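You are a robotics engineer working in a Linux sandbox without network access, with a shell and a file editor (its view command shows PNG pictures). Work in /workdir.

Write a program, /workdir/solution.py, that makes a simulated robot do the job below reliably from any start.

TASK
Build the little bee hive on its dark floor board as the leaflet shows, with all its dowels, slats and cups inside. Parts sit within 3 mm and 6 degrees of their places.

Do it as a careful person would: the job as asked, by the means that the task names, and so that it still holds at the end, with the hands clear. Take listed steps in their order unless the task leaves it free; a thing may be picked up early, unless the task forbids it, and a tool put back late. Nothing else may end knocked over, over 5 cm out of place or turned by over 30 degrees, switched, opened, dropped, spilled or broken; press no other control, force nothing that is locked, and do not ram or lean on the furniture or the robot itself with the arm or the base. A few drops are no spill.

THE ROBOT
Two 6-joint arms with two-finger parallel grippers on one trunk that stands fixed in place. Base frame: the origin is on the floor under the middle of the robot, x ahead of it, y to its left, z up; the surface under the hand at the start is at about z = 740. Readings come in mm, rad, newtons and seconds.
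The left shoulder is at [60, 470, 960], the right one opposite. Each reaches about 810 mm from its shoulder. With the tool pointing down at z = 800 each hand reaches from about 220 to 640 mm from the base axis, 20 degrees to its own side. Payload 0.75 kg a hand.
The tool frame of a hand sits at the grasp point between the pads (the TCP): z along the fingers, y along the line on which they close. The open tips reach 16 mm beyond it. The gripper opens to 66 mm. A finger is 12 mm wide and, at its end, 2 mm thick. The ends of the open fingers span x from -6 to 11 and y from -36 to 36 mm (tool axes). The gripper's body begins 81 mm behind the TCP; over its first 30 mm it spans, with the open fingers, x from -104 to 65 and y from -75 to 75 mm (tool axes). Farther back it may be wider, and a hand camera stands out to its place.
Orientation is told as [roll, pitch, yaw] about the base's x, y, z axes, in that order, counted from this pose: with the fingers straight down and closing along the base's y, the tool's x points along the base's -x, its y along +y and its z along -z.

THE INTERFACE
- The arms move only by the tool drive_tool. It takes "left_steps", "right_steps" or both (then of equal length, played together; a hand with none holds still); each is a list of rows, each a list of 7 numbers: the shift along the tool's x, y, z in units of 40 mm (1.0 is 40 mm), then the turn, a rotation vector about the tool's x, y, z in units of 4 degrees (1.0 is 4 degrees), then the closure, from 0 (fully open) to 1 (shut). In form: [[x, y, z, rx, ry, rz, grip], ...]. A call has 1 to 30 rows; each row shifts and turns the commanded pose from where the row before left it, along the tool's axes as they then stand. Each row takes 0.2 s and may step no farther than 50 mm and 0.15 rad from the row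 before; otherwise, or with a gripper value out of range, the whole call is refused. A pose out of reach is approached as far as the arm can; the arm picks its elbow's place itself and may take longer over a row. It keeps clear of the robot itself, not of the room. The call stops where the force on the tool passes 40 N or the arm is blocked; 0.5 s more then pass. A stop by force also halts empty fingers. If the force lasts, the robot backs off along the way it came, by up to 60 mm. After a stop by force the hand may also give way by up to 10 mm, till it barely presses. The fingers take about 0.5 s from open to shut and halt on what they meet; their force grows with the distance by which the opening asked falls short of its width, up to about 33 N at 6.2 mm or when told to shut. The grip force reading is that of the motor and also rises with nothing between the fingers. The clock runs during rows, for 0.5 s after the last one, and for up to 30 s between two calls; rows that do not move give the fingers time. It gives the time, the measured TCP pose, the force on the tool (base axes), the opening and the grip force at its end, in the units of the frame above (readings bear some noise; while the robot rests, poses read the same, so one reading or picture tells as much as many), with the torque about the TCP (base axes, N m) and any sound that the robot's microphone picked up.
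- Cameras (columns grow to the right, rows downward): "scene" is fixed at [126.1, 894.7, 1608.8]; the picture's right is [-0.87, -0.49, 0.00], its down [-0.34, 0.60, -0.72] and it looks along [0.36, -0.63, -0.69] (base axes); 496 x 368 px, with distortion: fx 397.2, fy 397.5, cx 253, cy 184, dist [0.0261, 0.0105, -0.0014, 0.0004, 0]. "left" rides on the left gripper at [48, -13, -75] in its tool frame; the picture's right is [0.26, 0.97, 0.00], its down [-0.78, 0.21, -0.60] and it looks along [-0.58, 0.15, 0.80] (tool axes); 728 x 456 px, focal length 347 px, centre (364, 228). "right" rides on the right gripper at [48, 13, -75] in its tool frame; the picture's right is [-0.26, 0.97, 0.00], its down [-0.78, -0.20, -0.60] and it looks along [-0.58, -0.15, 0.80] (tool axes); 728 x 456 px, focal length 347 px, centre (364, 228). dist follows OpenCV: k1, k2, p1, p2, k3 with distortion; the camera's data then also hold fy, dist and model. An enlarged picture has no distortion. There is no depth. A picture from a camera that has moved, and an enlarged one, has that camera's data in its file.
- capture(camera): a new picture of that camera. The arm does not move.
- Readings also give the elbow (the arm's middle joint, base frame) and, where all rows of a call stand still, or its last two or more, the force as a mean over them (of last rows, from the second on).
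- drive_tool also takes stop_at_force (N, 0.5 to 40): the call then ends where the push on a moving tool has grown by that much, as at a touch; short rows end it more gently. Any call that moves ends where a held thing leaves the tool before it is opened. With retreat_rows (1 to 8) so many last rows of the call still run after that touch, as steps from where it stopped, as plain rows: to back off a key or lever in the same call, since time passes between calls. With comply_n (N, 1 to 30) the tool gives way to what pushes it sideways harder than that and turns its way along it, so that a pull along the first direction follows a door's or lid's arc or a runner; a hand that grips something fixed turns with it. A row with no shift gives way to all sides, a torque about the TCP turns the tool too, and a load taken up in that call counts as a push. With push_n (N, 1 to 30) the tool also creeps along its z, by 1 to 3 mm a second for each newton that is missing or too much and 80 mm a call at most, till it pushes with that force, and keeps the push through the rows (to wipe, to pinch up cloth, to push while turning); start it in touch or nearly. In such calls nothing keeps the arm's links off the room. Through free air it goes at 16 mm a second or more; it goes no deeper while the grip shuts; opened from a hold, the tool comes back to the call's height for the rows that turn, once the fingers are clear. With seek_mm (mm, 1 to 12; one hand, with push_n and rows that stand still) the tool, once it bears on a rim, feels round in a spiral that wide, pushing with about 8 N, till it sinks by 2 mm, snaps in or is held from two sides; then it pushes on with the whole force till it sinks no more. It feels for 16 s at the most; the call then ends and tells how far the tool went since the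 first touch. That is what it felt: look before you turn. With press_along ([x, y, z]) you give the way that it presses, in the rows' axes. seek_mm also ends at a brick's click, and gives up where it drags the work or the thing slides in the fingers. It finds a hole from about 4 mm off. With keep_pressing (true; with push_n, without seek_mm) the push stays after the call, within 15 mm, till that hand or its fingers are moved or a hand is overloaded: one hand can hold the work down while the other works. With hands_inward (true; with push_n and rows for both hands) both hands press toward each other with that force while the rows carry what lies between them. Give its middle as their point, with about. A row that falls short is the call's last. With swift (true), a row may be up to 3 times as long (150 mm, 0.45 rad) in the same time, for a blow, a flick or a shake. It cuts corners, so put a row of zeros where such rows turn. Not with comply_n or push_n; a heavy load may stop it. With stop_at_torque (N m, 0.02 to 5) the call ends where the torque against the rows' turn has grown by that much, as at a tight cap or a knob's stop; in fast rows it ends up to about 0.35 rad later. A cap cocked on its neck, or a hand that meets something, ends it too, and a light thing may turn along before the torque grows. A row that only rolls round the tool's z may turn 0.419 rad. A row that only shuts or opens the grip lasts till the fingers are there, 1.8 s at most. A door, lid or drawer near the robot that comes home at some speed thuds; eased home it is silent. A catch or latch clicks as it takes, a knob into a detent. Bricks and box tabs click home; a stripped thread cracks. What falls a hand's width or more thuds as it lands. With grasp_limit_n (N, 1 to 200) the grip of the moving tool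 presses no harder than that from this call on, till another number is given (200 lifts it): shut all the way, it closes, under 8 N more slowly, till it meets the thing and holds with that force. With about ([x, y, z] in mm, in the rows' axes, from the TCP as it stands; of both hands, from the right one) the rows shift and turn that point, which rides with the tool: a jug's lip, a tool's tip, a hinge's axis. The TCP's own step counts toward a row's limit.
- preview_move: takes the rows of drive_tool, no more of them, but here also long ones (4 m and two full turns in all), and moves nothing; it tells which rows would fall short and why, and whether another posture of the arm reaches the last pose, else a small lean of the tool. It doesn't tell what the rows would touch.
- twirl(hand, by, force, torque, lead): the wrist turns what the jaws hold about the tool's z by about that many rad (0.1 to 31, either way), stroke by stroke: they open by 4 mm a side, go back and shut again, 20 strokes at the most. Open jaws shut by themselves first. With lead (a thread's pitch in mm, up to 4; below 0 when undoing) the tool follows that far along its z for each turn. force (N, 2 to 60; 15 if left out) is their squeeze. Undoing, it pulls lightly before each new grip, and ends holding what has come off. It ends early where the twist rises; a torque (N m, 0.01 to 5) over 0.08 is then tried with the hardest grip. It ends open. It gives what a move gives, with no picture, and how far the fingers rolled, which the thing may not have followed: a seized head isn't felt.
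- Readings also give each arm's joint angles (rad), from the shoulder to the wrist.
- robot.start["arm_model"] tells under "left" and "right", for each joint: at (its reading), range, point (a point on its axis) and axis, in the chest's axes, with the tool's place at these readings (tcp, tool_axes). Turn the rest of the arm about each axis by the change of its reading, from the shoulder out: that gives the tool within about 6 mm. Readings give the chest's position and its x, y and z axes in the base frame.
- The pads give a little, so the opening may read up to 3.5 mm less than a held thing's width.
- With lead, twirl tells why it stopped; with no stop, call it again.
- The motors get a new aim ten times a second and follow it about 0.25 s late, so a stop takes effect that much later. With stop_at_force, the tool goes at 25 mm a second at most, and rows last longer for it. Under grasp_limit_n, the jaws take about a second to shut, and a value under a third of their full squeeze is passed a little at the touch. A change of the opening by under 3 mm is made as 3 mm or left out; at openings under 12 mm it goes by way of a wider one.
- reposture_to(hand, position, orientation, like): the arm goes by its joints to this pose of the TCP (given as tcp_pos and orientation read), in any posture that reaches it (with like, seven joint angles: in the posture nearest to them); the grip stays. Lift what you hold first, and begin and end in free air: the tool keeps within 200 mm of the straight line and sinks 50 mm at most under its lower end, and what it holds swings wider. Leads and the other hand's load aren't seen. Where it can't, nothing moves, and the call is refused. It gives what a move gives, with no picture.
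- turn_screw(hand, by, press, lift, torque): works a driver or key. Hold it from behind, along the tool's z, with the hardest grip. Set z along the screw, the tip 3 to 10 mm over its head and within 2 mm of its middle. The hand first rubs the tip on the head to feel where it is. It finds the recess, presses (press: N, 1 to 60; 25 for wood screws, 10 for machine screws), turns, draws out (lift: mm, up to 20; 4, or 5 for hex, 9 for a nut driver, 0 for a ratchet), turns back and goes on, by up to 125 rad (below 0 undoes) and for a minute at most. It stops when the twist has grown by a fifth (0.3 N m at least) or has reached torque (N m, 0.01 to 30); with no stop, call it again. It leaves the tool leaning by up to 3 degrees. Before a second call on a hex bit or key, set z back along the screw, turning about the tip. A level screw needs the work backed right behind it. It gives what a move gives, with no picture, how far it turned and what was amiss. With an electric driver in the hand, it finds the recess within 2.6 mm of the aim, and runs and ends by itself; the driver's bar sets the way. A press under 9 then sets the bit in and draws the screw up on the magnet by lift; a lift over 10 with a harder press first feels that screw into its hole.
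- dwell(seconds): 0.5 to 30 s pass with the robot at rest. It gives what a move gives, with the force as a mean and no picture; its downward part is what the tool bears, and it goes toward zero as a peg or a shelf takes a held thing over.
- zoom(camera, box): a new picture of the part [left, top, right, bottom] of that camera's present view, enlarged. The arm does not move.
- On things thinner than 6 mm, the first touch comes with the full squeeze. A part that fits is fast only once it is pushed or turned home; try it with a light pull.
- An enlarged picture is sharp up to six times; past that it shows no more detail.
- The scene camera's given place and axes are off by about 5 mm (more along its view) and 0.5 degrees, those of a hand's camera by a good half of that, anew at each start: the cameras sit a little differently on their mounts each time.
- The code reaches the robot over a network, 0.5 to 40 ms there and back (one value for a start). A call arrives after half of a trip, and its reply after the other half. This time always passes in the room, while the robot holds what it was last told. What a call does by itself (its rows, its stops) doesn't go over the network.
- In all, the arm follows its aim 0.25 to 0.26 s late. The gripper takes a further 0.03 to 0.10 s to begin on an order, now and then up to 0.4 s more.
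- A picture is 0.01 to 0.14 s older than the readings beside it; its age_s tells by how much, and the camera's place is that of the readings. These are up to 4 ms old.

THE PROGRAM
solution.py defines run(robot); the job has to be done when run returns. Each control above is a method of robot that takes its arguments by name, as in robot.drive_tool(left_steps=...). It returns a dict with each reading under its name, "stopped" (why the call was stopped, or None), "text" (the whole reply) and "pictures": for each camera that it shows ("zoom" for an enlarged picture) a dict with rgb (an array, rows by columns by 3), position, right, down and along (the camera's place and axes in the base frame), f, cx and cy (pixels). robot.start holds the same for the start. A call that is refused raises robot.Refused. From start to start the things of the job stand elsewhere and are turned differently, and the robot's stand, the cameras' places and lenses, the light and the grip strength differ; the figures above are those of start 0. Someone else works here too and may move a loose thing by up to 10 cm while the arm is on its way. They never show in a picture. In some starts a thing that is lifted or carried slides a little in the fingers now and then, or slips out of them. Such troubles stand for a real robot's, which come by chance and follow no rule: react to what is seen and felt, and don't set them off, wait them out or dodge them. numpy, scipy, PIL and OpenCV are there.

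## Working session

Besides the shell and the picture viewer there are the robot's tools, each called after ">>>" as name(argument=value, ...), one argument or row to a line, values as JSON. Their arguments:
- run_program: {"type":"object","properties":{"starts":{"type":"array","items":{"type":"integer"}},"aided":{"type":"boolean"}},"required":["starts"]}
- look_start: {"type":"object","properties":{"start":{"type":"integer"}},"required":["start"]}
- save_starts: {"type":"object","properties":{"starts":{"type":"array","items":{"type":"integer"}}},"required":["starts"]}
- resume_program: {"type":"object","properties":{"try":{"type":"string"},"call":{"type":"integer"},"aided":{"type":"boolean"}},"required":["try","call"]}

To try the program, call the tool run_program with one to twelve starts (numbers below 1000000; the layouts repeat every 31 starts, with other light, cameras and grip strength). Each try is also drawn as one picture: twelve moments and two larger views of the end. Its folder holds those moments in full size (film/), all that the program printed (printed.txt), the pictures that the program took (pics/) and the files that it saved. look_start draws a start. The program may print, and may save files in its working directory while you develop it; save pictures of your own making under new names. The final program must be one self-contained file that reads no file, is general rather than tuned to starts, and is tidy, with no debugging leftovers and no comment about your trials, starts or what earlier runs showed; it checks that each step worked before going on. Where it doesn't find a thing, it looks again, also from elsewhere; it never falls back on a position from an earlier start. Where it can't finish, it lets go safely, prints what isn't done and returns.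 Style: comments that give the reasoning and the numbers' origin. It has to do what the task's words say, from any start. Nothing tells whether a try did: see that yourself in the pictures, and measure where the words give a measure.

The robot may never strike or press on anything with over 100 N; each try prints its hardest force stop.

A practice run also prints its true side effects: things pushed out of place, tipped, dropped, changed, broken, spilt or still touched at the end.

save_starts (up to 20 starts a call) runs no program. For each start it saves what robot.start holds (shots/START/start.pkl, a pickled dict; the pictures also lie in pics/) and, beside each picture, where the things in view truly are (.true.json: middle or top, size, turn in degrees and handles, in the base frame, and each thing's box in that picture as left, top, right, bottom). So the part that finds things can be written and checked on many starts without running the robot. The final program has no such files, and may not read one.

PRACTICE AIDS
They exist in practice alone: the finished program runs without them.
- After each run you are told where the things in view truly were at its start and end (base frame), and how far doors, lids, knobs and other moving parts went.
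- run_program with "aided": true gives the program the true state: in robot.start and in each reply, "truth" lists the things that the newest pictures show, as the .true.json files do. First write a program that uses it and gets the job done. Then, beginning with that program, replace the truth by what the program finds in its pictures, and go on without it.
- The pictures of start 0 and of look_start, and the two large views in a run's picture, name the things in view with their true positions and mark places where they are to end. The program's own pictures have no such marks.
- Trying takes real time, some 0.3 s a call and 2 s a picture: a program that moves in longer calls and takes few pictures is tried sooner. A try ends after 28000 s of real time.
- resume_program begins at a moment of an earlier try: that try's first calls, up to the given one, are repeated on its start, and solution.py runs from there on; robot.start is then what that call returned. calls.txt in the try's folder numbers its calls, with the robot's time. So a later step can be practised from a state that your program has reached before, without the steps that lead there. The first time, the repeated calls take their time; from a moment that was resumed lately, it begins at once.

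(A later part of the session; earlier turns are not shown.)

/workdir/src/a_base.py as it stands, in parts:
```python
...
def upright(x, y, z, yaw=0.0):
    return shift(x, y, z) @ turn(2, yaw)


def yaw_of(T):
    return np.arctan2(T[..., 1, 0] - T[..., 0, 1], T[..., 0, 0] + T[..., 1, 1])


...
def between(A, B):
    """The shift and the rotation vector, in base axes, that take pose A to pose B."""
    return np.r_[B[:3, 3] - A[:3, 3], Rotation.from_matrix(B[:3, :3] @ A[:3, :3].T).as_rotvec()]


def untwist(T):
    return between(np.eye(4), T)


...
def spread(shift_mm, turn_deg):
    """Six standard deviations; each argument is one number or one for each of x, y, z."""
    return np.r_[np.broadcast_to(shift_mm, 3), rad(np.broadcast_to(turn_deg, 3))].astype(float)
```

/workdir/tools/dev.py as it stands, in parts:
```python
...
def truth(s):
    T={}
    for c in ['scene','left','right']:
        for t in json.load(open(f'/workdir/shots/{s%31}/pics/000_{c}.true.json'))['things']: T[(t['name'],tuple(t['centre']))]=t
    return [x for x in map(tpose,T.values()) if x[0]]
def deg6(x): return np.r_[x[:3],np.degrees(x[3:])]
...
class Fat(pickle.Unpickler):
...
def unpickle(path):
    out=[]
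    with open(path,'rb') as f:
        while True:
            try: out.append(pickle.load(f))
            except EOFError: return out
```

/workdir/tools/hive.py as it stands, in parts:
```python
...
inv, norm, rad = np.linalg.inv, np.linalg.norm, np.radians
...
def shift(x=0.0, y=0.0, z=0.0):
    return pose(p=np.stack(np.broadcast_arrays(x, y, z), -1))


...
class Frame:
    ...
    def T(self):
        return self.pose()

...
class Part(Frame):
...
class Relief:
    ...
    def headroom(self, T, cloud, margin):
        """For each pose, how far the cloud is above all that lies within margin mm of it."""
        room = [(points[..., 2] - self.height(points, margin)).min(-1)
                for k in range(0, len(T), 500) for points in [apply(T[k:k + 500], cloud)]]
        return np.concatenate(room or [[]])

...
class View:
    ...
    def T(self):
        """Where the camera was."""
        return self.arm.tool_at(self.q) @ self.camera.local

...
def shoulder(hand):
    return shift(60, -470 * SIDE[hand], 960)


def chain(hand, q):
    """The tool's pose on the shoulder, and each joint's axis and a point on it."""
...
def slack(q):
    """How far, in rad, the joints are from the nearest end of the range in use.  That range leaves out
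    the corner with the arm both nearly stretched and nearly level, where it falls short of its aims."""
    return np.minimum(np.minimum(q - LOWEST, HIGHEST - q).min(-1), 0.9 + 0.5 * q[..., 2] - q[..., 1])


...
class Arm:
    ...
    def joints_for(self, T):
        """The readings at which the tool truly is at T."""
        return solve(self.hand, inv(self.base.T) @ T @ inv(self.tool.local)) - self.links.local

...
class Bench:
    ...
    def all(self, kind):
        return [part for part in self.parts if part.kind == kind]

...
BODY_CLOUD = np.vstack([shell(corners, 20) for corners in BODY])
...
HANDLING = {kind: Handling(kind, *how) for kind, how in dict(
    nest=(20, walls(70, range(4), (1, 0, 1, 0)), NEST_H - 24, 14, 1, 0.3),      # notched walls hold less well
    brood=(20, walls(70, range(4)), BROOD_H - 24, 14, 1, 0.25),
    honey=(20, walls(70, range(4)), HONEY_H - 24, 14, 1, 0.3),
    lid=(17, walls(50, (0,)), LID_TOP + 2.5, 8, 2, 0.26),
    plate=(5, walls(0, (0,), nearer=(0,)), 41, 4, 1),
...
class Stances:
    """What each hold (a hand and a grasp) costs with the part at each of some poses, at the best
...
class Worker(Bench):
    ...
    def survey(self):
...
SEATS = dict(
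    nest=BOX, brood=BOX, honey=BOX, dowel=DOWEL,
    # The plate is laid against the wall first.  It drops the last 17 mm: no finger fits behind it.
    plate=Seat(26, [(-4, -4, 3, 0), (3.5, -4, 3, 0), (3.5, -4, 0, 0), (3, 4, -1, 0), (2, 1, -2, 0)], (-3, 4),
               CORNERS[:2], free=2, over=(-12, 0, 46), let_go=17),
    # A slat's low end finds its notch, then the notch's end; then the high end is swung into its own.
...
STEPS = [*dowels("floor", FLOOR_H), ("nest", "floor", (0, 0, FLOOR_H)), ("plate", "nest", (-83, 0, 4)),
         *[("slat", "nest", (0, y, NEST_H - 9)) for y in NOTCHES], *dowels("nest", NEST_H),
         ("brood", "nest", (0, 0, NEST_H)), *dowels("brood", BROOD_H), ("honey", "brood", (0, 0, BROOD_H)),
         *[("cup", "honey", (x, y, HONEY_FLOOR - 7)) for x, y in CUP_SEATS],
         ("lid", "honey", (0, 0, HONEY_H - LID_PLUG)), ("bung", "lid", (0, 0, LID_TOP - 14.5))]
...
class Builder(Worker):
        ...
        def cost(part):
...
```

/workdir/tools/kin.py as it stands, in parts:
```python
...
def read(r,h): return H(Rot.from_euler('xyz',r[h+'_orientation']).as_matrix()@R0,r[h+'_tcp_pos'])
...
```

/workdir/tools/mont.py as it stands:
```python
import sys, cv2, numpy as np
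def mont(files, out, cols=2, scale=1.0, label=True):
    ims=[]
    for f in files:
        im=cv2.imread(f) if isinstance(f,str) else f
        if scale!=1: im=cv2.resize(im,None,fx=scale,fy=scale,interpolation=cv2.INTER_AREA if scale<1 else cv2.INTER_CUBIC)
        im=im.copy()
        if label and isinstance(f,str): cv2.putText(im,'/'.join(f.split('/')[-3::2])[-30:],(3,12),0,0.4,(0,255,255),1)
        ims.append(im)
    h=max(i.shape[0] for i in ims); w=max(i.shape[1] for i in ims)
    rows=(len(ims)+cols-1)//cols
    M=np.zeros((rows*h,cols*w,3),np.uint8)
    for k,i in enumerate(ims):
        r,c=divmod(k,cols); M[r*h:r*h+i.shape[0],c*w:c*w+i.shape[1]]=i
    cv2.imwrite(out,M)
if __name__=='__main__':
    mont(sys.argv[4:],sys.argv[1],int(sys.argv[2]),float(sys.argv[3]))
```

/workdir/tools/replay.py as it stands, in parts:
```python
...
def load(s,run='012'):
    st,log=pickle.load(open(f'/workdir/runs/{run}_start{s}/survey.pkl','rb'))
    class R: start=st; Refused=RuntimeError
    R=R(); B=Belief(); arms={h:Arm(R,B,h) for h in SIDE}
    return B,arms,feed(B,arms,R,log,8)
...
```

```bash
cd /workdir && cat tools/selfhit.py | head -30; ls -la tools/selfhit.py; python3 - <<'EOF'
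import sys; sys.path.insert(0,'/workdir/tools')
from dev import *
import glob
np.set_printoptions(precision=2,suppress=True,linewidth=190,floatmode='fixed')
rows=[]
for d in sorted(glob.glob('runs/0[23]*_start*')):
    if not os.path.exists(d+'/moves.pkl'): continue
    for m in unpickle(d+'/moves.pkl'):
        q=m['path'][-1]
        if q[4]>1.55 and abs(q[5])>2.0 and np.all(np.array(m['push'])==0):
            e=between(chain(m['hand'],q)[0],chain(m['hand'],m['q'])[0])
            rows.append((d[5:],m['call'],m['hand'],q,m['q']-q,e[:3],m['force'],m.get('load')))
rows.sort(key=lambda r:-(r[3][4]+0.5*abs(r[3][5])))
print(len(rows))
for r in rows[:45]: print(*r[:4],np.degrees(r[4]).round(1),r[5].round(0),r[6].round(0))
EOF
```

```text
import sys,glob,os; sys.path.insert(0,'/workdir/tools')
from dev import *
rows=[]
for p in sorted(glob.glob('/workdir/runs/0[23]*/replies.pkl')):
    for c,n,k,r in unpickle(p):
        if n!='drive_tool': continue
        for h in ('left','right'):
            if h+'_steps' in k:
                q=np.delete(r[h+'_joint angles'],2); rows.append((p.split('/')[-2],c,h,q,np.array(r[h+'_wrist_force']),np.array(r[h+'_tcp_pos']),r[h+'_finger_gap']))
pickle.dump(rows,open('/tmp/selfhit.pkl','wb'))
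print(len(rows))
np.set_printoptions(precision=2)
n=0
for run,c,h,q,F,p,g in rows:
    if norm(F)>17:
        n+=1
        if n<90: print(run,c,h,q,F.round(),p.round(),g)
print(n)
import matplotlib; matplotlib.use('Agg'); import matplotlib.pyplot as plt
Q=np.array([r[3] for r in rows]); F=np.array([norm(r[4]) for r in rows]); o=np.argsort(F)
plt.figure(figsize=(12,6)); plt.scatter(np.abs(Q[o,5]),Q[o,4],c=F[o],s=8,vmax=20,cmap='jet'); plt.colorbar(); plt.savefig('/workdir/view/a.png')
-rw-r--r-- 1 agent agent 985 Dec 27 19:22 tools/selfhit.py
126
033_start34 360 left [-0.02  1.14  0.39 -0.16  1.88  2.73] [-0.20 -1.30  1.70 -0.00 -0.80 -0.40] [-0.00  2.00  4.00] [-11.00  -0.00   1.00]
033_start65 360 left [-0.03  1.14  0.39 -0.16  1.88  2.74] [ 0.10 -1.70  0.20  0.00 -0.30 -0.10] [ 4.00 -1.00 15.00] [-15.00  -0.00   3.00]
020_start3 356 left [-0.03  1.14  0.39 -0.16  1.88  2.73] [-0.30 -1.50 -0.50  0.10 -0.10 -0.10] [ 4.00  2.00 17.00] [-10.00  -1.00   2.00]
034_start65 5 left [-0.03  1.14  0.39 -0.16  1.88  2.73] [ 0.20 -1.60 -1.40 -0.10  0.90 -0.20] [ 4.00 -1.00 22.00] [-10.00  -0.00   4.00]
034_start65 9 left [ 0.40  1.14  0.39 -0.16  1.88  2.73] [ 0.20 -0.50 -1.40 -0.30  1.00 -0.40] [ 1.00 -1.00 12.00] [-6.00  3.00  2.00]
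035_start65 4 right [-0.50  1.14  0.39 -0.16  1.88  2.73] [-0.10  1.10 -2.30 -0.20  0.80 -0.30] [ 1.00 -2.00 -0.00] [ 2.00 -1.00  1.00]
035_start65 17 left [ 0.55  1.14  0.39 -0.16  1.88  2.73] [ 0.00 -0.90  2.70  0.10 -1.30  0.20] [-2.00  1.00 -4.00] [ 1.00 -2.00  1.00]
035_start65 24 left [-0.03  1.14  0.39 -0.16  1.88  2.73] [-0.10 -1.40  2.90  0.00 -1.60  0.30] [-1.00  1.00 -1.00] [-6.00 -1.00  1.00]
029_start65 399 left [-0.03  1.13  0.40 -0.17  1.87  2.73] [-0.30 -1.00  0.30  0.20 -0.10 -0.10] [1.00 2.00 8.00] [-11.00   0.00   1.00]
034_start65 4 left [-0.03  1.05  0.39 -0.16  1.87  2.73] [ 0.10  1.20 -1.50 -0.20  0.60 -0.10] [ 1.00 -1.00 -4.00] [3.00 0.00 1.00]
034_start65 3 left [-0.03  0.90  0.40 -0.16  1.85  2.73] [-0.10 -0.20  0.80 -0.10 -0.30  0.20] [-1.00  1.00 -2.00] [-7.00 -1.00 -2.00]
034_start65 7 left [-0.03  0.90  0.40 -0.16  1.85  2.73] [-0.00  0.90 -1.60 -0.30  1.00 -0.50] [ 0.00  1.00 -0.00] [ 8.00  0.00 -0.00]
034_start65 8 left [ 0.40  0.90  0.40 -0.16  1.85  2.73] [ 0.10  5.20 -7.90 -0.40  5.60 -0.90] [ -3.00   1.00 -11.00] [-5.00  3.00 -4.00]
034_start65 10 left [ 0.40  0.90  0.40 -0.16  1.85  2.73] [ 0.00  0.90 -0.60 -0.00  0.60  0.10] [-1.00  0.00 -5.00] [ 7.00 -3.00  0.00]
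035_start65 3 right [-0.50  0.90  0.40 -0.16  1.85  2.73] [-0.00  0.10 -0.10 -0.40  0.10  0.30] [-1.00 -1.00 -1.00] [-7.00  4.00 -3.00]
035_start65 6 right [-0.50  0.90  0.50 -0.16  1.85  2.73] [-0.10 -0.20  0.50 -0.00 -0.30  0.20] [-1.00 -1.00 -0.00] [ 8.00 -5.00  2.00]
035_start65 16 left [ 0.55  0.90  0.40 -0.16  1.85  2.73] [ 0.00  3.20 -5.50 -0.50  2.90  0.00] [ 2.00 -0.00 -3.00] [-4.00  2.00 -0.00]
035_start65 20 left [ 0.55  0.90  0.50 -0.16  1.85  2.73] [ 0.10  0.50 -0.20 -0.10  0.60 -0.40] [-2.00  0.00 -4.00] [-0.00  1.00 -1.00]
035_start65 23 left [-0.03  0.90  0.40 -0.16  1.85  2.73] [-0.10 -1.30  2.60 -0.10 -1.20  0.40] [-2.00  2.00 -1.00] [-8.00 -1.00 -2.00]
035_start65 27 left [-0.03  0.90  0.50 -0.16  1.85  2.73] [-0.00  0.50 -0.40 -0.00  0.70 -0.30] [-1.00  0.00 -3.00] [ 9.00  1.00 -0.00]
035_start65 18 left [ 0.55  1.16  0.39 -0.16  1.84  2.73] [ 0.10 -1.00  0.10 -0.10  0.10  0.10] [ 1.00 -1.00  9.00] [-6.00  4.00  2.00]
035_start65 25 left [-0.03  1.16  0.39 -0.16  1.84  2.73] [-0.10 -0.80  4.10 -0.10 -2.20  0.00] [ -5.00   1.00 -12.00] [ 7.00 -1.00 -2.00]
033_start34 365 left [-0.03  1.08  0.50 -0.16  1.82  2.74] [ 0.00 -1.30 -0.60  0.10  0.40  0.10] [ 3.00 -0.00 16.00] [-1.00  1.00  0.00]
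034_start65 6 left [-0.03  1.18  0.38 -0.16  1.81  2.73] [ 0.00 -5.10 -0.90 -0.20  0.70 -0.00] [ 9.00  1.00 54.00] [-32.00  -1.00   7.00]
033_start65 362 left [-0.03  1.18  0.38 -0.16  1.81  2.73] [-0.00 -5.40 -1.80 -0.20  1.10  0.30] [11.00  1.00 62.00] [-32.00  -1.00   7.00]
035_start65 5 right [-0.50  1.18  0.38 -0.16  1.81  2.73] [-0.10  2.30 -4.30 -0.30  2.50 -0.30] [-1.00 -1.00 -1.00] [-3.00  0.00  1.00]
035_start65 19 left [ 0.55  1.18  0.38 -0.16  1.81  2.73] [ 0.10 -2.50  0.50 -0.00 -0.40 -0.00] [ 4.00 -3.00 22.00] [-11.00   7.00   3.00]
035_start65 26 left [-0.03  1.18  0.38 -0.16  1.81  2.73] [-0.00 -2.60  4.40 -0.00 -2.20  0.20] [-2.00  1.00  4.00] [-10.00  -0.00   1.00]
029_start41 827 left [ 1.15  1.07  0.58 -0.28  1.91  2.54] [ 0.10 -0.40  0.60 -0.10 -0.20  0.20] [-1.00  0.00  1.00] [-3.00  6.00 -0.00]
029_start41 756 left [ 1.15  1.07  0.58 -0.27  1.90  2.54] [-0.20  0.30 -0.80  0.10  0.60 -0.20] [1.00 0.00 1.00] [-3.00  8.00  2.00]
034_start65 2 left [ 0.00  0.60  0.60 -0.16  1.80  2.73] [ 0.20 -0.10  0.60 -0.30 -0.60 -0.10] [ 1.00 -1.00 -2.00] [-0.00  1.00  1.00]
035_start65 2 right [-0.50  0.60  0.60 -0.16  1.80  2.73] [ 0.00  0.20  0.00 -0.10  0.20 -0.40] [-0.00  0.00 -2.00] [-8.00  4.00 -4.00]
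035_start65 15 left [ 0.55  0.60  0.60 -0.16  1.80  2.73] [ 0.10 -0.10  0.40 -0.00  0.00 -0.20] [-1.00  0.00 -1.00] [-7.00  4.00 -3.00]
035_start65 22 left [-0.03  0.60  0.60 -0.16  1.80  2.73] [-0.00  0.20 -0.10 -0.30  0.20 -0.10] [-0.00  2.00 -1.00] [-7.00 -1.00 -3.00]
033_start65 363 left [-0.03  1.18  0.42 -0.16  1.78  2.74] [-0.10 -2.80  0.40  0.10 -0.10  0.30] [ 5.00  0.00 25.00] [-12.00   0.00   4.00]
033_start65 364 left [-0.03  1.18  0.42 -0.16  1.78  2.74] [-0.10 -2.90  0.50 -0.10 -0.30 -0.10] [ 6.00  1.00 26.00] [-26.00  -2.00   8.00]
033_start65 365 left [-0.03  1.18  0.42 -0.16  1.77  2.74] [-0.20 -2.90  1.60 -0.00 -0.90  0.10] [ 4.00  2.00 21.00] [-33.00  -2.00   8.00]
027_start49 393 left [ 0.43  0.93  0.60  0.03  1.80 -2.69] [-0.00  0.10 -0.40 -0.30  0.20  0.30] [1.00 1.00 1.00] [-5.00  3.00 -3.00]
020_start3 358 left [-0.03  1.11  0.53 -0.16  1.76  2.74] [-0.10  0.80  1.10  0.20 -0.80  0.10] [ -4.00   0.00 -13.00] [ 9.00  0.00 -1.00]
033_start65 367 left [-0.04  1.15  0.46 -0.16  1.76  2.74] [ 0.10 -0.10  0.80  0.20  0.10  0.50] [-3.00 -1.00 -3.00] [-22.00  -1.00   5.00]
029_start65 401 left [-0.03  1.11  0.54 -0.16  1.75  2.74] [-0.20  2.60 -2.40  0.20  1.00 -0.50] [ -1.00   1.00 -13.00] [ 6.00 -0.00 -2.00]
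027_start49 395 left [ 0.43  0.93  0.62  0.03  1.78 -2.69] [-0.10  0.10 -0.00 -0.00 -0.00 -0.10] [ 0.00  1.00 -1.00] [10.00 -5.00 -2.00]
020_start3 359 left [-0.03  1.12  0.56 -0.16  1.73  2.75] [-0.10  0.00  0.30  0.10  0.10 -0.20] [-2.00  0.00 -2.00] [-6.00 -1.00  1.00]
029_start65 402 left [-0.03  1.12  0.56 -0.16  1.72  2.75] [-0.00  0.00  0.70  0.20  0.20 -0.00] [-3.00 -0.00 -3.00] [-5.00 -0.00  1.00]
029_start65 403 left [-0.03  1.12  0.56 -0.16  1.72  2.75] [ 0.00 -0.90  2.20 -0.00 -0.90  0.00] [-3.00 -0.00 -1.00] [-1.00 -0.00  1.00]
```

```bash
cd /workdir && cat > /tmp/d3.py <<'EOF'
import sys; sys.path.insert(0,'/workdir/tools')
import hive as hv, numpy as np, pickle
if sys.argv[1]=='old': hv.slack=lambda q: np.minimum(q - hv.LOWEST, hv.HIGHEST - q).min(-1)
L,area=pickle.load(open('/workdir/shots/layout3.pkl','rb'))
print([(k,T[:3,3].round()) for k,T in L if k in('cup','floor')])
sys.argv=['x','3']
exec(open('/workdir/tools/dry.py').read())
EOF
python3 /tmp/d3.py old | cut -c1-300; grep LEG /tmp/dry.txt | tail -8
```

```text
[('floor', array([546.0,  18.0, 740.0])), ('cup', array([ 457.0, -417.0,  740.0])), ('cup', array([ 461.0, -321.0,  740.0]))]
3 24s 344 454  doR20 doL10 neL20 plL10 slR10L28 slR41 slR35 doL35 doL10 brL20 doL35 doL10 hoR35 cuR10L28 cu recover no hand can bring the cup to its place  line 2063 in persist  line 2080 in move  line 1412 in plan_leg
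180 LEG dowel left True tilt 35 [420.9 422.3 740.0] [500.7 -51.6 816.8]
202 LEG dowel left True tilt 10 [331.8 260.2 740.0] [500.8  88.4 816.7]
223 LEG brood left True tilt 20 [564.8 451.4 740.0] [545.8  18.4 830.0]
243 LEG dowel left True tilt 35 [352.0 338.5 740.0] [500.8 -51.5 866.8]
264 LEG dowel left True tilt 10 [322.5 341.2 740.0] [500.8  88.5 866.7]
285 LEG honey right True tilt 35 [ 578.0 -190.2  740.1] [545.8  18.5 880.0]
307 LEG cup right False tilt 10 [ 456.9 -417.1  740.0] [319.6  14.4 740.0]
320 LEG cup left True tilt 28 [319.6  14.4 740.0] [533.8  45.5 885.0]
```

```bash
cd /workdir && cat > /tmp/d3.py <<'EOF'
import sys; sys.path.insert(0,'/workdir/tools')
import hive as hv, numpy as np, pickle
from hive import *
pl=hv.plan_leg
def dbg(bench,part,goal,lift,*a,**k):
    try: return pl(bench,part,goal,lift,*a,**k)
    except Trouble:
        arms, how, relief = list(bench.arms.values()), HANDLING[part.kind], bench.relief([part])
        print('FAIL',part.kind,part.T[:3,3],goal[:3,3],lift)
        print(Stances(arms, how, part.T[None], relief).cost.reshape(2,-1))
        print(Stances(arms, how, goal[None], relief,lift).cost.reshape(2,-1))
        for arm in arms:
            T=(goal@how.turns)[:,None]@how.grasps
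            s0=slack(arm.joints_for(T)); s1=slack(arm.joints_for(shift(z=lift)@T))
            f=relief.headroom(T.reshape(-1,4,4),how.fingers,2).reshape(s0.shape); b=relief.headroom(T.reshape(-1,4,4),BODY_CLOUD,10).reshape(s0.shape)
            for i,j in zip(*np.nonzero(np.minimum(s0,s1)>-0.03)): print(arm.hand,i,'tilt %.0f'%np.degrees(np.arcsin(-how.grasps[j,2,0])),'%.2f %.2f'%(s0[i,j],s1[i,j]),'%.0f %.0f'%(f[i,j],b[i,j]),arm.joints_for(shift(z=lift)@T[i,j]).round(2).tolist())
        raise
hv.plan_leg=dbg
sys.argv=['x','3']
exec(open('/workdir/tools/dry.py').read())
EOF
python3 /tmp/d3.py | cut -c1-200 | head -70
```

```text
FAIL cup [ 460.8 -321.1  740.0] [533.8  -8.5 885.0] 52
[[inf inf inf inf inf inf inf inf inf inf inf]
 [1.0 0.5 0.2 0.0 0.0 0.2 0.4 0.6 0.8 1.1 2.8]]
[[inf inf inf inf inf inf inf inf inf inf inf]
 [inf inf inf inf inf inf inf inf inf inf inf]]
left 0 tilt 46 0.25 0.19 -20 14 [0.97, 0.95, 0.55, -0.69, 1.2, 1.09]
left 0 tilt 50 0.28 0.31 -21 11 [0.99, 0.91, 0.68, -0.79, 1.12, 1.18]
left 0 tilt 54 0.29 0.34 -22 6 [1.0, 0.88, 0.77, -0.89, 1.07, 1.28]
left 18 tilt 46 0.26 0.21 -1 -15 [0.61, 0.94, 0.57, 0.69, 1.19, -1.08]
left 18 tilt 50 0.29 0.32 -5 -22 [0.59, 0.9, 0.7, 0.79, 1.11, -1.18]
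left 18 tilt 54 0.30 0.34 -9 -29 [0.58, 0.87, 0.79, 0.89, 1.06, -1.28]
left 19 tilt 35 0.30 0.14 1 4 [0.69, 0.93, 0.5, 0.37, 1.21, -0.66]
left 19 tilt 41 0.37 0.39 -3 -6 [0.67, 0.82, 0.77, 0.48, 1.0, -0.79]
left 19 tilt 46 0.41 0.45 -6 -15 [0.66, 0.77, 0.91, 0.61, 0.88, -0.91]
left 19 tilt 50 0.43 0.48 -8 -22 [0.64, 0.74, 1.0, 0.72, 0.8, -1.02]
left 19 tilt 54 0.40 0.48 -11 -29 [0.63, 0.71, 1.08, 0.86, 0.73, -1.15]
left 20 tilt 35 0.38 0.36 -2 4 [0.74, 0.82, 0.72, 0.21, 1.02, -0.37]
left 20 tilt 41 0.43 0.48 -5 -6 [0.73, 0.73, 0.93, 0.29, 0.81, -0.45]
left 20 tilt 46 0.29 0.41 -8 -15 [0.72, 0.68, 1.06, 0.39, 0.66, -0.55]
left 20 tilt 50 0.19 0.30 -10 -22 [0.71, 0.65, 1.15, 0.5, 0.55, -0.66]
left 20 tilt 54 0.11 0.21 -13 -29 [0.71, 0.63, 1.23, 0.66, 0.46, -0.82]
left 21 tilt 35 0.40 0.41 -2 4 [0.79, 0.79, 0.77, -0.0, 0.97, 0.01]
left 21 tilt 41 0.35 0.50 -5 -6 [0.79, 0.71, 0.98, -0.0, 0.75, 0.01]
left 21 tilt 46 0.19 0.33 -8 -15 [0.79, 0.66, 1.11, -0.01, 0.58, 0.01]
left 21 tilt 50 0.06 0.20 -10 -22 [0.79, 0.63, 1.2, -0.01, 0.45, 0.01]
left 22 tilt 35 0.38 0.35 1 4 [0.85, 0.82, 0.71, -0.21, 1.03, 0.38]
left 22 tilt 41 0.43 0.48 -3 -6 [0.86, 0.73, 0.92, -0.3, 0.82, 0.46]
left 22 tilt 46 0.29 0.42 -8 -15 [0.86, 0.68, 1.06, -0.4, 0.67, 0.56]
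left 22 tilt 50 0.20 0.31 -10 -22 [0.87, 0.65, 1.15, -0.51, 0.56, 0.67]
left 22 tilt 54 0.12 0.21 -13 -29 [0.88, 0.63, 1.22, -0.67, 0.46, 0.83]
left 23 tilt 35 0.29 0.13 -1 13 [0.89, 0.94, 0.49, -0.37, 1.22, 0.67]
left 23 tilt 41 0.37 0.39 -3 4 [0.91, 0.82, 0.76, -0.49, 1.01, 0.79]
left 23 tilt 46 0.40 0.45 -4 6 [0.93, 0.77, 0.9, -0.61, 0.89, 0.91]
left 23 tilt 50 0.42 0.48 -6 0 [0.94, 0.74, 0.99, -0.73, 0.81, 1.03]
left 23 tilt 54 0.41 0.49 -11 -6 [0.95, 0.72, 1.07, -0.86, 0.74, 1.16]
right 0 tilt 41 0.30 0.24 -19 13 [0.94, 0.91, 0.6, -0.6, 1.23, 1.03]
right 0 tilt 46 0.33 0.36 -20 14 [0.96, 0.85, 0.75, -0.71, 1.12, 1.14]
right 0 tilt 50 0.35 0.39 -21 11 [0.97, 0.82, 0.84, -0.81, 1.06, 1.23]
right 0 tilt 54 0.36 0.41 -22 6 [0.99, 0.8, 0.92, -0.92, 1.02, 1.33]
right 1 tilt 35 0.37 0.34 -17 13 [0.87, 0.83, 0.7, -0.38, 1.12, 0.69]
right 1 tilt 41 0.43 0.46 -19 4 [0.89, 0.75, 0.89, -0.5, 0.95, 0.81]
right 1 tilt 46 0.46 0.51 -20 6 [0.91, 0.71, 1.02, -0.62, 0.83, 0.93]
right 1 tilt 50 0.42 0.51 -21 0 [0.92, 0.68, 1.1, -0.75, 0.76, 1.05]
right 1 tilt 54 0.38 0.45 -22 -5 [0.93, 0.66, 1.17, -0.89, 0.7, 1.19]
right 2 tilt 28 0.33 0.16 -16 16 [0.81, 0.9, 0.52, -0.14, 1.25, 0.3]
right 2 tilt 35 0.44 0.46 -17 13 [0.83, 0.75, 0.85, -0.21, 0.96, 0.37]
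right 2 tilt 41 0.38 0.52 -19 4 [0.84, 0.68, 1.03, -0.29, 0.77, 0.45]
right 2 tilt 46 0.25 0.37 -20 -4 [0.84, 0.63, 1.15, -0.4, 0.62, 0.56]
right 2 tilt 50 0.16 0.27 -21 -11 [0.85, 0.61, 1.23, -0.52, 0.52, 0.67]
right 2 tilt 54 0.08 0.18 -22 -17 [0.85, 0.59, 1.3, -0.69, 0.43, 0.85]
right 3 tilt 28 0.35 0.22 -13 16 [0.77, 0.87, 0.58, 0.01, 1.2, -0.02]
right 3 tilt 35 0.46 0.49 -14 13 [0.77, 0.73, 0.89, 0.01, 0.91, -0.02]
right 3 tilt 41 0.31 0.46 -16 4 [0.77, 0.65, 1.07, 0.02, 0.71, -0.02]
right 3 tilt 46 0.16 0.29 -17 -4 [0.77, 0.61, 1.19, 0.02, 0.54, -0.03]
right 3 tilt 50 0.03 0.17 -19 -11 [0.77, 0.58, 1.27, 0.03, 0.42, -0.04]
right 4 tilt 28 0.33 0.15 -4 23 [0.73, 0.91, 0.51, 0.16, 1.26, -0.33]
right 4 tilt 35 0.43 0.46 -7 13 [0.71, 0.76, 0.84, 0.23, 0.97, -0.41]
right 4 tilt 41 0.40 0.53 -9 4 [0.7, 0.68, 1.02, 0.32, 0.78, -0.49]
right 4 tilt 46 0.27 0.39 -12 6 [0.69, 0.64, 1.14, 0.43, 0.64, -0.6]
right 4 tilt 50 0.18 0.29 -13 0 [0.69, 0.61, 1.22, 0.55, 0.54, -0.73]
right 4 tilt 54 0.11 0.20 -15 -5 [0.68, 0.59, 1.3, 0.73, 0.45, -0.9]
right 5 tilt 35 0.36 0.31 -7 21 [0.67, 0.84, 0.67, 0.39, 1.14, -0.72]
right 5 tilt 41 0.42 0.45 -9 21 [0.65, 0.76, 0.87, 0.51, 0.97, -0.84]
right 5 tilt 46 0.45 0.50 -12 14 [0.63, 0.72, 1.0, 0.64, 0.86, -0.96]
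right 5 tilt 50 0.45 0.52 -13 11 [0.62, 0.69, 1.08, 0.76, 0.79, -1.08]
right 5 tilt 54 0.41 0.48 -15 16 [0.61, 0.67, 1.15, 0.9, 0.73, -1.21]
right 6 tilt 41 0.28 0.19 -3 31 [0.6, 0.93, 0.55, 0.6, 1.26, -1.04]
right 6 tilt 46 0.32 0.34 -8 37 [0.58, 0.87, 0.71, 0.72, 1.16, -1.15]
right 6 tilt 50 0.34 0.38 -10 33 [0.57, 0.84, 0.81, 0.81, 1.09, -1.24]
right 6 tilt 54 0.35 0.40 -13 29 [0.55, 0.82, 0.88, 0.92, 1.05, -1.34]
```

```bash
cd /workdir && ls shots | tr '\n' ' '; python3 - <<'EOF'
import sys; sys.path.insert(0,'/workdir/tools')
from dev import *
for s in range(31):
    try:
        f=[(k,T) for k,T in truth(s) if k=='floor']
        print(s,[(T[:2,3].round().tolist(),round(np.degrees(yaw_of(T)))) for k,T in f],end='; ')
    except Exception as e: print(s,'none',end='; ')
print()
import glob
for d in sorted(glob.glob('runs/033_start*'))+sorted(glob.glob('runs/029_start*')):
    ck=sorted(glob.glob(d+'/ck/[0-9]*.pkl'))
    if ck:
        w,c,_=Fat(open(ck[-1],'rb')).load()
        print(d,w.all('floor')[0].T[:3,3],[deg6(untwist(inv(shoulder(h))@a.base.local)) for h,a in w.arms.items()])
EOF
```

```text
0 1 10 11 12 13 14 15 16 17 18 19 2 3 4 5 6 7 8 9 layout0.pkl layout1.pkl layout10.pkl layout11.pkl layout13.pkl layout14.pkl layout15.pkl layout2.pkl layout3.pkl layout4.pkl layout5.pkl layout6.pkl layout7.pkl layout8.pkl layout9.pkl 0 []; 1 []; 2 []; 3 []; 4 []; 5 []; 6 []; 7 []; 8 []; 9 []; 10 []; 11 []; 12 []; 13 []; 14 []; 15 []; 16 []; 17 []; 18 []; 19 []; 20 none; 21 none; 22 none; 23 none; 24 none; 25 none; 26 none; 27 none; 28 none; 29 none; 30 none; 
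```

```bash
cd /workdir && for d in runs/0[23]*_start*; do s=${d##*start}; l=$(grep -m1 "LEG nest.* True" $d/log.txt 2>/dev/null | sed 's/.*\] \[/[/'); [ -n "$l" ] && echo "$((s%31)) $l"; done | sort -n | awk '{if($1!=p)printf "\n%s:",$1; p=$1; $1=""; printf "%s",$0}' | cut -c1-150; echo; cat > /tmp/ends.py <<'EOF'
import sys; sys.path.insert(0,'/workdir/tools')
from dev import *
st,log=pickle.load(open('/workdir/runs/013_start0/survey.pkl','rb'))
class R: start=st; Refused=RuntimeError
for x in (490,505,535,545,555,590,600,610):
  for y in (-35,-25,15,25,70,120,170,225):
    b=Bench(R()); b.parts.append(Part(b.belief,'floor',None,upright(x,y,740),spread(1,1))); o=[]
    for kind,base,at in STEPS:
        seat=SEATS[kind]; goal=b.all(base)[0].T@shift(*at)
        c=Stances(list(b.arms.values()),HANDLING[kind],(goal@shift(z=seat.let_go))[None],b.relief(),seat.over[2]-seat.let_go).cost[0]
        o.append('%s%3.0f/%-2d'%(kind[:1],c.min(),np.isfinite(c).sum()))
        b.parts.append(Part(b.belief,kind,None,goal,spread(1,1)))
    print(x,'%4d'%y,' '.join(o))
EOF
python3 /tmp/ends.py
```

```text
 [501.6 121.6 770.0] [507.1 118.2 770.1]
1: [499.4 117.4 770.0]
2: [497.9 117.6 770.0] [497.9 120.7 770.0]
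3: [542.8 19.2 770.0] [547.0 14.8 770.0] [547.5 18.4 770.0] [547.8 19.0 770.0]
4: [541.9 -35.8 770.1] [549.3 -32.6 770.1] [553.5 -26.7 770.0]
5: [490.5 66.0 770.0] [501.9 70.6 770.0]
6: [508.5 208.9 770.0]
7: [547.0 64.9 770.0] [551.7 67.9 770.0] [557.9 72.8 770.1]
9: [483.2 117.6 770.0] [507.5 123.9 770.0]
10: [590.7 114.8 770.1] [593.4 114.8 770.1]
11: [495.6 21.0 770.0]
12: [498.8 123.9 770.1] [499.2 122.0 770.0]
13: [500.1 12.2 770.0] [506.5 13.9 770.0] [508.7 14.1 770.0]
14: [552.6 63.2 770.0] [554.8 66.8 770.0] [556.4 65.4 770.0]
15: [540.9 -33.7 770.0] [550.1 -27.9 770.0]
16: [556.3 67.8 770.0] [556.9 66.0 770.1] [557.6 65.1 770.0]
17: [502.7 171.2 770.0] [509.5 173.1 770.1]
18: [548.3 169.3 770.1]
19: [550.8 67.2 770.1]

490  -35 d  0/16 d  0/19 n  0/98 p  0/24 s  2/39 s  0/40 s  2/32 d  0/16 d  0/19 b  0/91 d  0/16 d  0/18 h  0/78 c  0/6  c  0/6  l  0/43 b  0/13
490  -25 d  0/17 d  0/19 n  0/96 p  0/23 s  2/38 s  0/39 s  2/35 d  0/17 d  0/19 b  0/91 d  0/16 d  0/19 h  0/81 c  0/7  c  0/8  l  0/45 b  0/14
490   15 d  0/19 d  0/17 n  0/96 p  0/22 s  2/37 s  0/39 s  2/38 d  0/19 d  0/17 b  0/89 d  0/17 d  0/17 h  0/79 c  0/8  c  0/8  l  0/43 b  0/14
490   25 d  0/19 d  0/17 n  0/96 p  0/23 s  2/35 s  0/39 s  2/38 d  0/19 d  0/17 b  0/91 d  0/19 d  0/16 h  0/81 c  0/8  c  0/7  l  0/45 b  0/14
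490   70 d  0/20 d  0/14 n  0/105 p  0/24 s  2/30 s  0/32 s  2/40 d  0/20 d  0/15 b  0/96 d  0/20 d  0/15 h  0/86 c  0/7  c  0/7  l  0/44 b  0/14
490  120 d  0/19 d  0/11 n  0/112 p  0/23 s  2/30 s  0/30 s  2/30 d  0/19 d  0/11 b  0/106 d  0/19 d  0/11 h  0/98 c  0/7  c  0/7  l  0/49 b  0/11
490  170 d  0/17 d  0/11 n  0/120 p  0/23 s  2/30 s  0/30 s  2/30 d  0/17 d  0/11 b  0/113 d  0/16 d  0/11 h  0/105 c  0/7  c  0/7  l  0/44 b  0/11
490  225 d  0/14 d  0/11 n  0/132 p  0/22 s  2/30 s  0/30 s  2/30 d  0/14 d  0/11 b  0/127 d  0/14 d  0/11 h  0/120 c  0/7  c  0/7  l  0/44 b  0/11
505  -35 d  0/15 d  0/19 n  0/87 p  0/21 s  2/34 s  0/34 s  2/28 d  0/16 d  0/19 b  0/79 d  0/16 d  0/18 h  0/71 c  2/6  c  0/6  l  0/36 b  0/13
505  -25 d  0/16 d  0/19 n  0/85 p  0/22 s  2/35 s  0/36 s  2/31 d  0/16 d  0/19 b  0/82 d  0/16 d  0/16 h  0/70 c  1/5  c  0/5  l  0/37 b  0/13
505   15 d  0/19 d  0/17 n  0/81 p  0/22 s  2/33 s  0/35 s  2/34 d  0/19 d  0/17 b  0/75 d  0/17 d  0/16 h  0/67 c  0/5  c  0/5  l  0/36 b  0/12
505   25 d  0/19 d  0/16 n  0/85 p  0/22 s  2/31 s  0/36 s  2/35 d  0/19 d  0/16 b  0/82 d  0/16 d  0/16 h  0/70 c  0/5  c  1/5  l  0/37 b  0/13
505   70 d  0/20 d  0/13 n  0/95 p  0/21 s  2/30 s  0/28 s  2/34 d  0/20 d  0/15 b  0/91 d  0/16 d  0/14 h  0/80 c  0/6  c  0/4  l  0/40 b  0/12
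505  120 d  0/19 d  0/11 n  0/100 p  0/23 s  2/30 s  0/30 s  2/30 d  0/19 d  0/11 b  0/98 d  0/17 d  0/11 h  0/85 c  0/7  c  0/6  l  0/45 b  0/10
505  170 d  0/16 d  0/11 n  0/111 p  0/22 s  2/30 s  0/30 s  2/30 d  0/16 d  0/11 b  0/105 d  0/16 d  0/11 h  0/97 c  0/7  c  0/7  l  0/44 b  0/11
505  225 d  0/13 d  0/11 n  0/126 p  0/22 s  2/30 s  0/30 s  2/30 d  0/14 d  0/11 b  0/121 d  0/13 d  0/11 h  0/112 c  0/7  c  0/7  l  0/44 b  0/11
535  -35 d  0/14 d  0/18 n  0/66 p  0/20 s  3/28 s  0/23 s  2/24 d  0/15 d  0/16 b  0/62 d  0/15 d  0/16 h  0/53 c  3/2  c  0/4  l  0/25 b  0/10
535  -25 d  0/15 d  0/16 n  0/64 p  0/19 s  2/28 s  1/26 s  2/22 d  0/16 d  0/16 b  0/59 d  0/15 d  0/16 h  0/53 c  3/2  c  0/3  l  0/25 b  0/11
535   15 d  0/17 d  0/16 n  0/64 p  0/18 s  2/22 s  1/28 s  2/27 d  0/16 d  0/16 b  0/58 d  0/16 d  0/16 h  0/52 c  1/2  c  3/4  l  0/24 b  0/11
535   25 d  0/16 d  0/15 n  0/64 p  0/19 s  2/22 s  1/26 s  2/28 d  0/16 d  0/16 b  0/59 d  0/16 d  0/15 h  0/53 c  0/3  c  3/2  l  0/25 b  0/11
535   70 d  0/16 d  0/11 n  0/76 p  0/20 s  2/28 s  0/24 s  2/24 d  0/16 d  0/13 b  0/70 d  0/16 d  0/13 h  0/63 c  0/6  c  2/4  l  0/30 b  0/9 
535  120 d  0/16 d  0/11 n  0/80 p  0/19 s  2/30 s  0/30 s  2/26 d  0/16 d  0/11 b  0/77 d  0/16 d  0/11 h  0/68 c  0/7  c  0/6  l  0/33 b  0/10
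535  170 d  0/15 d  0/11 n  0/96 p  0/19 s  2/30 s  0/30 s  2/30 d  0/15 d  0/11 b  0/88 d  0/15 d  0/11 h  0/81 c  0/7  c  0/7  l  0/42 b  0/10
535  225 d  0/11 d  0/11 n  0/113 p  0/22 s  2/30 s  0/30 s  2/30 d  0/12 d  0/11 b  0/107 d  0/12 d  0/11 h  0/98 c  0/7  c  0/7  l  0/44 b  0/11
545  -35 d  0/14 d  0/16 n  0/61 p  0/19 s  3/25 s  1/22 s  2/22 d  0/15 d  0/16 b  0/56 d  0/15 d  0/14 h  0/49 c  3/2  c  1/3  l  0/22 b  0/9 
545  -25 d  0/14 d  0/16 n  0/58 p  0/18 s  3/25 s  1/24 s  2/21 d  0/15 d  0/16 b  0/54 d  0/15 d  0/16 h  0/48 c  4/2  c  2/2  l  0/22 b  0/9 
545   15 d  0/16 d  0/15 n  0/59 p  0/18 s  2/20 s  1/24 s  2/25 d  0/16 d  0/16 b  0/54 d  0/15 d  0/14 h  0/48 c  2/2  c  5/1  l  0/22 b  0/10
545   25 d  0/16 d  0/14 n  0/58 p  0/18 s  2/21 s  1/24 s  3/25 d  0/16 d  0/15 b  0/54 d  0/16 d  0/15 h  0/48 c  2/2  c  4/2  l  0/22 b  0/9 
545   70 d  0/16 d  0/11 n  0/67 p  0/18 s  2/27 s  0/22 s  2/22 d  0/16 d  0/13 b  0/63 d  0/16 d  0/12 h  0/54 c  0/4  c  2/4  l  0/25 b  0/8 
545  120 d  0/16 d  0/11 n  0/76 p  0/19 s  2/30 s  0/28 s  2/24 d  0/16 d  0/11 b  0/69 d  0/15 d  0/11 h  0/62 c  0/6  c  0/5  l  0/29 b  0/8 
545  170 d  0/15 d  0/11 n  0/88 p  0/19 s  2/30 s  0/30 s  2/30 d  0/15 d  0/11 b  0/85 d  0/15 d  0/11 h  0/78 c  0/7  c  0/6  l  0/39 b  0/10
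545  225 d  0/11 d  0/11 n  0/106 p  0/22 s  2/30 s  0/30 s  2/30 d  0/11 d  0/11 b  0/101 d  0/11 d  0/11 h  0/92 c  0/7  c  0/7  l  0/44 b  0/11
555  -35 d  0/13 d  0/16 n  0/54 p  0/16 s  3/23 s  1/18 s  2/21 d  0/15 d  0/15 b  0/51 d  0/14 d  0/14 h  0/46 c  4/2  c  2/2  l  0/20 b  0/9 
555  -25 d  0/14 d  0/16 n  0/55 p  0/18 s  3/23 s  1/20 s  2/20 d  0/15 d  0/16 b  0/50 d  0/14 d  0/13 h  0/44 c  5/1  c  2/2  l  0/21 b  0/8 
555   15 d  0/15 d  0/14 n  0/54 p  0/18 s  2/18 s  1/23 s  3/20 d  0/15 d  0/15 b  0/50 d  0/14 d  0/14 h  0/42 c  2/2  cinf/0  l  0/20 b  0/8 
555   25 d  0/16 d  0/14 n  0/55 p  0/18 s  2/20 s  1/20 s  3/23 d  0/16 d  0/15 b  0/50 d  0/13 d  0/14 h  0/44 c  2/2  c  5/1  l  0/21 b  0/8 
555   70 d  0/16 d  0/11 n  0/62 p  0/17 s  2/26 s  0/20 s  2/19 d  0/16 d  0/12 b  0/56 d  0/14 d  0/12 h  0/50 c  0/4  c  2/2  l  0/20 b  0/6 
555  120 d  0/16 d  0/11 n  0/64 p  0/17 s  2/30 s  0/28 s  2/22 d  0/16 d  0/11 b  0/64 d  0/14 d  0/11 h  0/56 c  0/6  c  0/4  l  0/26 b  0/8 
555  170 d  0/15 d  0/11 n  0/85 p  0/18 s  2/30 s  0/30 s  2/28 d  0/15 d  0/11 b  0/78 d  0/13 d  0/11 h  0/71 c  0/7  c  0/6  l  0/36 b  0/10
555  225 d  0/11 d  0/11 n  0/101 p  0/22 s  2/30 s  0/30 s  2/30 d  0/11 d  0/11 b  0/96 d  0/11 d  0/11 h  0/87 c  0/7  c  0/7  l  0/44 b  0/11
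590  -35 d  0/10 d  0/13 n  0/40 p  0/13 s  4/10 s  2/12 s  2/16 d  0/12 d  0/13 b  0/37 d  0/11 d  0/12 h  0/31 cinf/0  cinf/0  l  1/11 b  1/5 
590  -25 d  0/10 d  0/13 n  1/40 p  0/13 s  4/10 s  2/11 s  2/15 d  0/13 d  0/13 b  0/36 d  0/11 d  0/12 h  0/31 cinf/0  cinf/0  l  1/13 b  2/5 
590   15 d  0/12 d  0/12 n  1/40 p  0/14 s  3/14 s  2/11 s  3/11 d  0/12 d  0/13 b  0/38 d  0/12 d  0/11 h  0/32 cinf/0  cinf/0  l  1/12 b  2/5 
590   25 d  0/13 d  0/10 n  1/40 p  0/13 s  2/15 s  2/11 s  4/10 d  0/13 d  0/13 b  0/36 d  0/12 d  0/11 h  0/31 cinf/0  cinf/0  l  1/13 b  2/5 
590   70 d  1/12 d  0/11 n  0/40 p  0/13 s  2/20 s  1/16 s  3/12 d  0/12 d  0/11 b  0/38 d  0/12 d  0/10 h  0/32 c  2/2  c  3/1  l  0/11 b  0/5 
590  120 d  0/13 d  0/11 n  0/51 p  0/13 s  2/26 s  0/22 s  2/17 d  0/13 d  0/11 b  0/48 d  0/12 d  0/11 h  0/43 c  1/3  c  3/2  l  0/15 b  0/6 
590  170 d  0/11 d  0/11 n  0/64 p  0/16 s  2/30 s  0/27 s  2/22 d  0/12 d  0/11 b  0/59 d  0/12 d  0/11 h  0/54 c  0/6  c  1/4  l  0/21 b  0/8 
590  225 d  0/11 d  0/11 n  0/75 p  0/19 s  2/30 s  0/30 s  2/28 d  0/11 d  0/11 b  0/72 d  0/11 d  0/11 h  0/67 c  0/7  c  0/6  l  0/30 b  0/10
600  -35 d  0/10 d  1/13 n  1/35 p  0/12 s  5/6  s  2/11 s  2/15 d  0/11 d  0/13 b  0/32 d  0/10 d  0/10 h  0/28 cinf/0  cinf/0  l  1/9  b  2/4 
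600  -25 d  0/10 d  0/12 n  1/36 p  0/13 s  4/6  s  2/9  s  3/14 d  0/12 d  0/12 b  0/33 d  0/10 d  0/10 h  0/28 cinf/0  cinf/0  l  1/9  b  2/4 
600   15 d  0/11 d  0/11 n  1/37 p  0/11 s  3/13 s  2/7  s  4/9  d  0/12 d  0/11 b  1/32 d  0/12 d  0/10 h  1/29 cinf/0  cinf/0  l  1/10 b  2/4 
600   25 d  0/12 d  0/10 n  1/36 p  0/13 s  3/14 s  2/9  s  4/6  d  0/12 d  0/12 b  0/33 d  0/10 d  0/10 h  0/28 cinf/0  cinf/0  l  1/9  b  2/4 
600   70 d  1/12 d  0/11 n  0/34 p  0/12 s  2/18 s  1/15 s  3/11 d  0/12 d  0/10 b  0/34 d  0/10 d  0/10 h  0/27 c  6/1  c  4/1  l  1/11 b  0/5 
600  120 d  0/12 d  0/11 n  0/46 p  0/12 s  2/24 s  0/20 s  2/17 d  0/12 d  0/11 b  0/44 d  0/12 d  0/11 h  0/37 c  2/3  c  3/2  l  0/14 b  0/6 
600  170 d  0/10 d  0/11 n  0/59 p  0/16 s  2/28 s  0/26 s  2/22 d  0/11 d  0/11 b  0/57 d  0/9  d  0/11 h  0/51 c  0/5  c  2/4  l  0/19 b  0/8 
600  225 d  0/11 d  0/11 n  0/72 p  0/19 s  2/30 s  0/30 s  2/27 d  0/11 d  0/11 b  0/69 d  0/10 d  0/11 h  0/63 c  0/6  c  0/6  l  0/25 b  0/9 
610  -35 d  0/10 d  1/10 n  1/30 p  0/11 s  5/3  s  2/9  s  3/14 d  0/10 d  0/10 b  0/27 d  0/8  d  0/10 h  0/25 cinf/0  cinf/0  l  1/7  b  2/4 
610  -25 d  0/10 d  1/11 n  1/30 p  1/10 s  4/4  s  2/7  s  3/13 d  0/9  d  0/12 b  1/28 d  0/9  d  0/10 h  1/25 cinf/0  cinf/0  l  2/5  b  2/3 
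610   15 d  0/10 d  0/8  n  1/31 p  1/11 s  3/12 s  3/5  s  4/6  d  0/12 d  0/10 b  1/30 d  0/9  d  0/10 h  1/24 cinf/0  cinf/0  l  3/6  b  2/2 
610   25 d  1/11 d  0/10 n  1/30 p  1/10 s  3/13 s  2/7  s  4/4  d  0/12 d  0/9  b  1/28 d  0/10 d  0/9  h  1/25 cinf/0  cinf/0  l  2/5  b  2/3 
610   70 d  1/12 d  0/10 n  0/28 p  0/9  s  2/17 s  1/14 s  4/9  d  1/10 d  0/10 b  0/26 d  0/10 d  0/10 h  0/22 cinf/0  cinf/0  l  1/9  b  1/5 
610  120 d  0/12 d  0/11 n  0/44 p  0/12 s  2/22 s  0/18 s  2/15 d  0/12 d  0/11 b  0/41 d  0/10 d  0/11 h  0/35 c  2/2  c  3/2  l  0/13 b  0/6 
610  170 d  0/10 d  0/11 n  0/57 p  0/14 s  2/27 s  0/24 s  2/20 d  0/10 d  0/11 b  0/53 d  0/9  d  0/11 h  0/47 c  1/4  c  2/4  l  0/17 b  0/8 
610  225 d  0/11 d  0/11 n  0/68 p  0/18 s  2/30 s  0/28 s  2/26 d  0/10 d  0/11 b  0/65 d  0/10 d  0/11 h  0/60 c  0/6  c  0/5  l  0/23 b  0/8 
```

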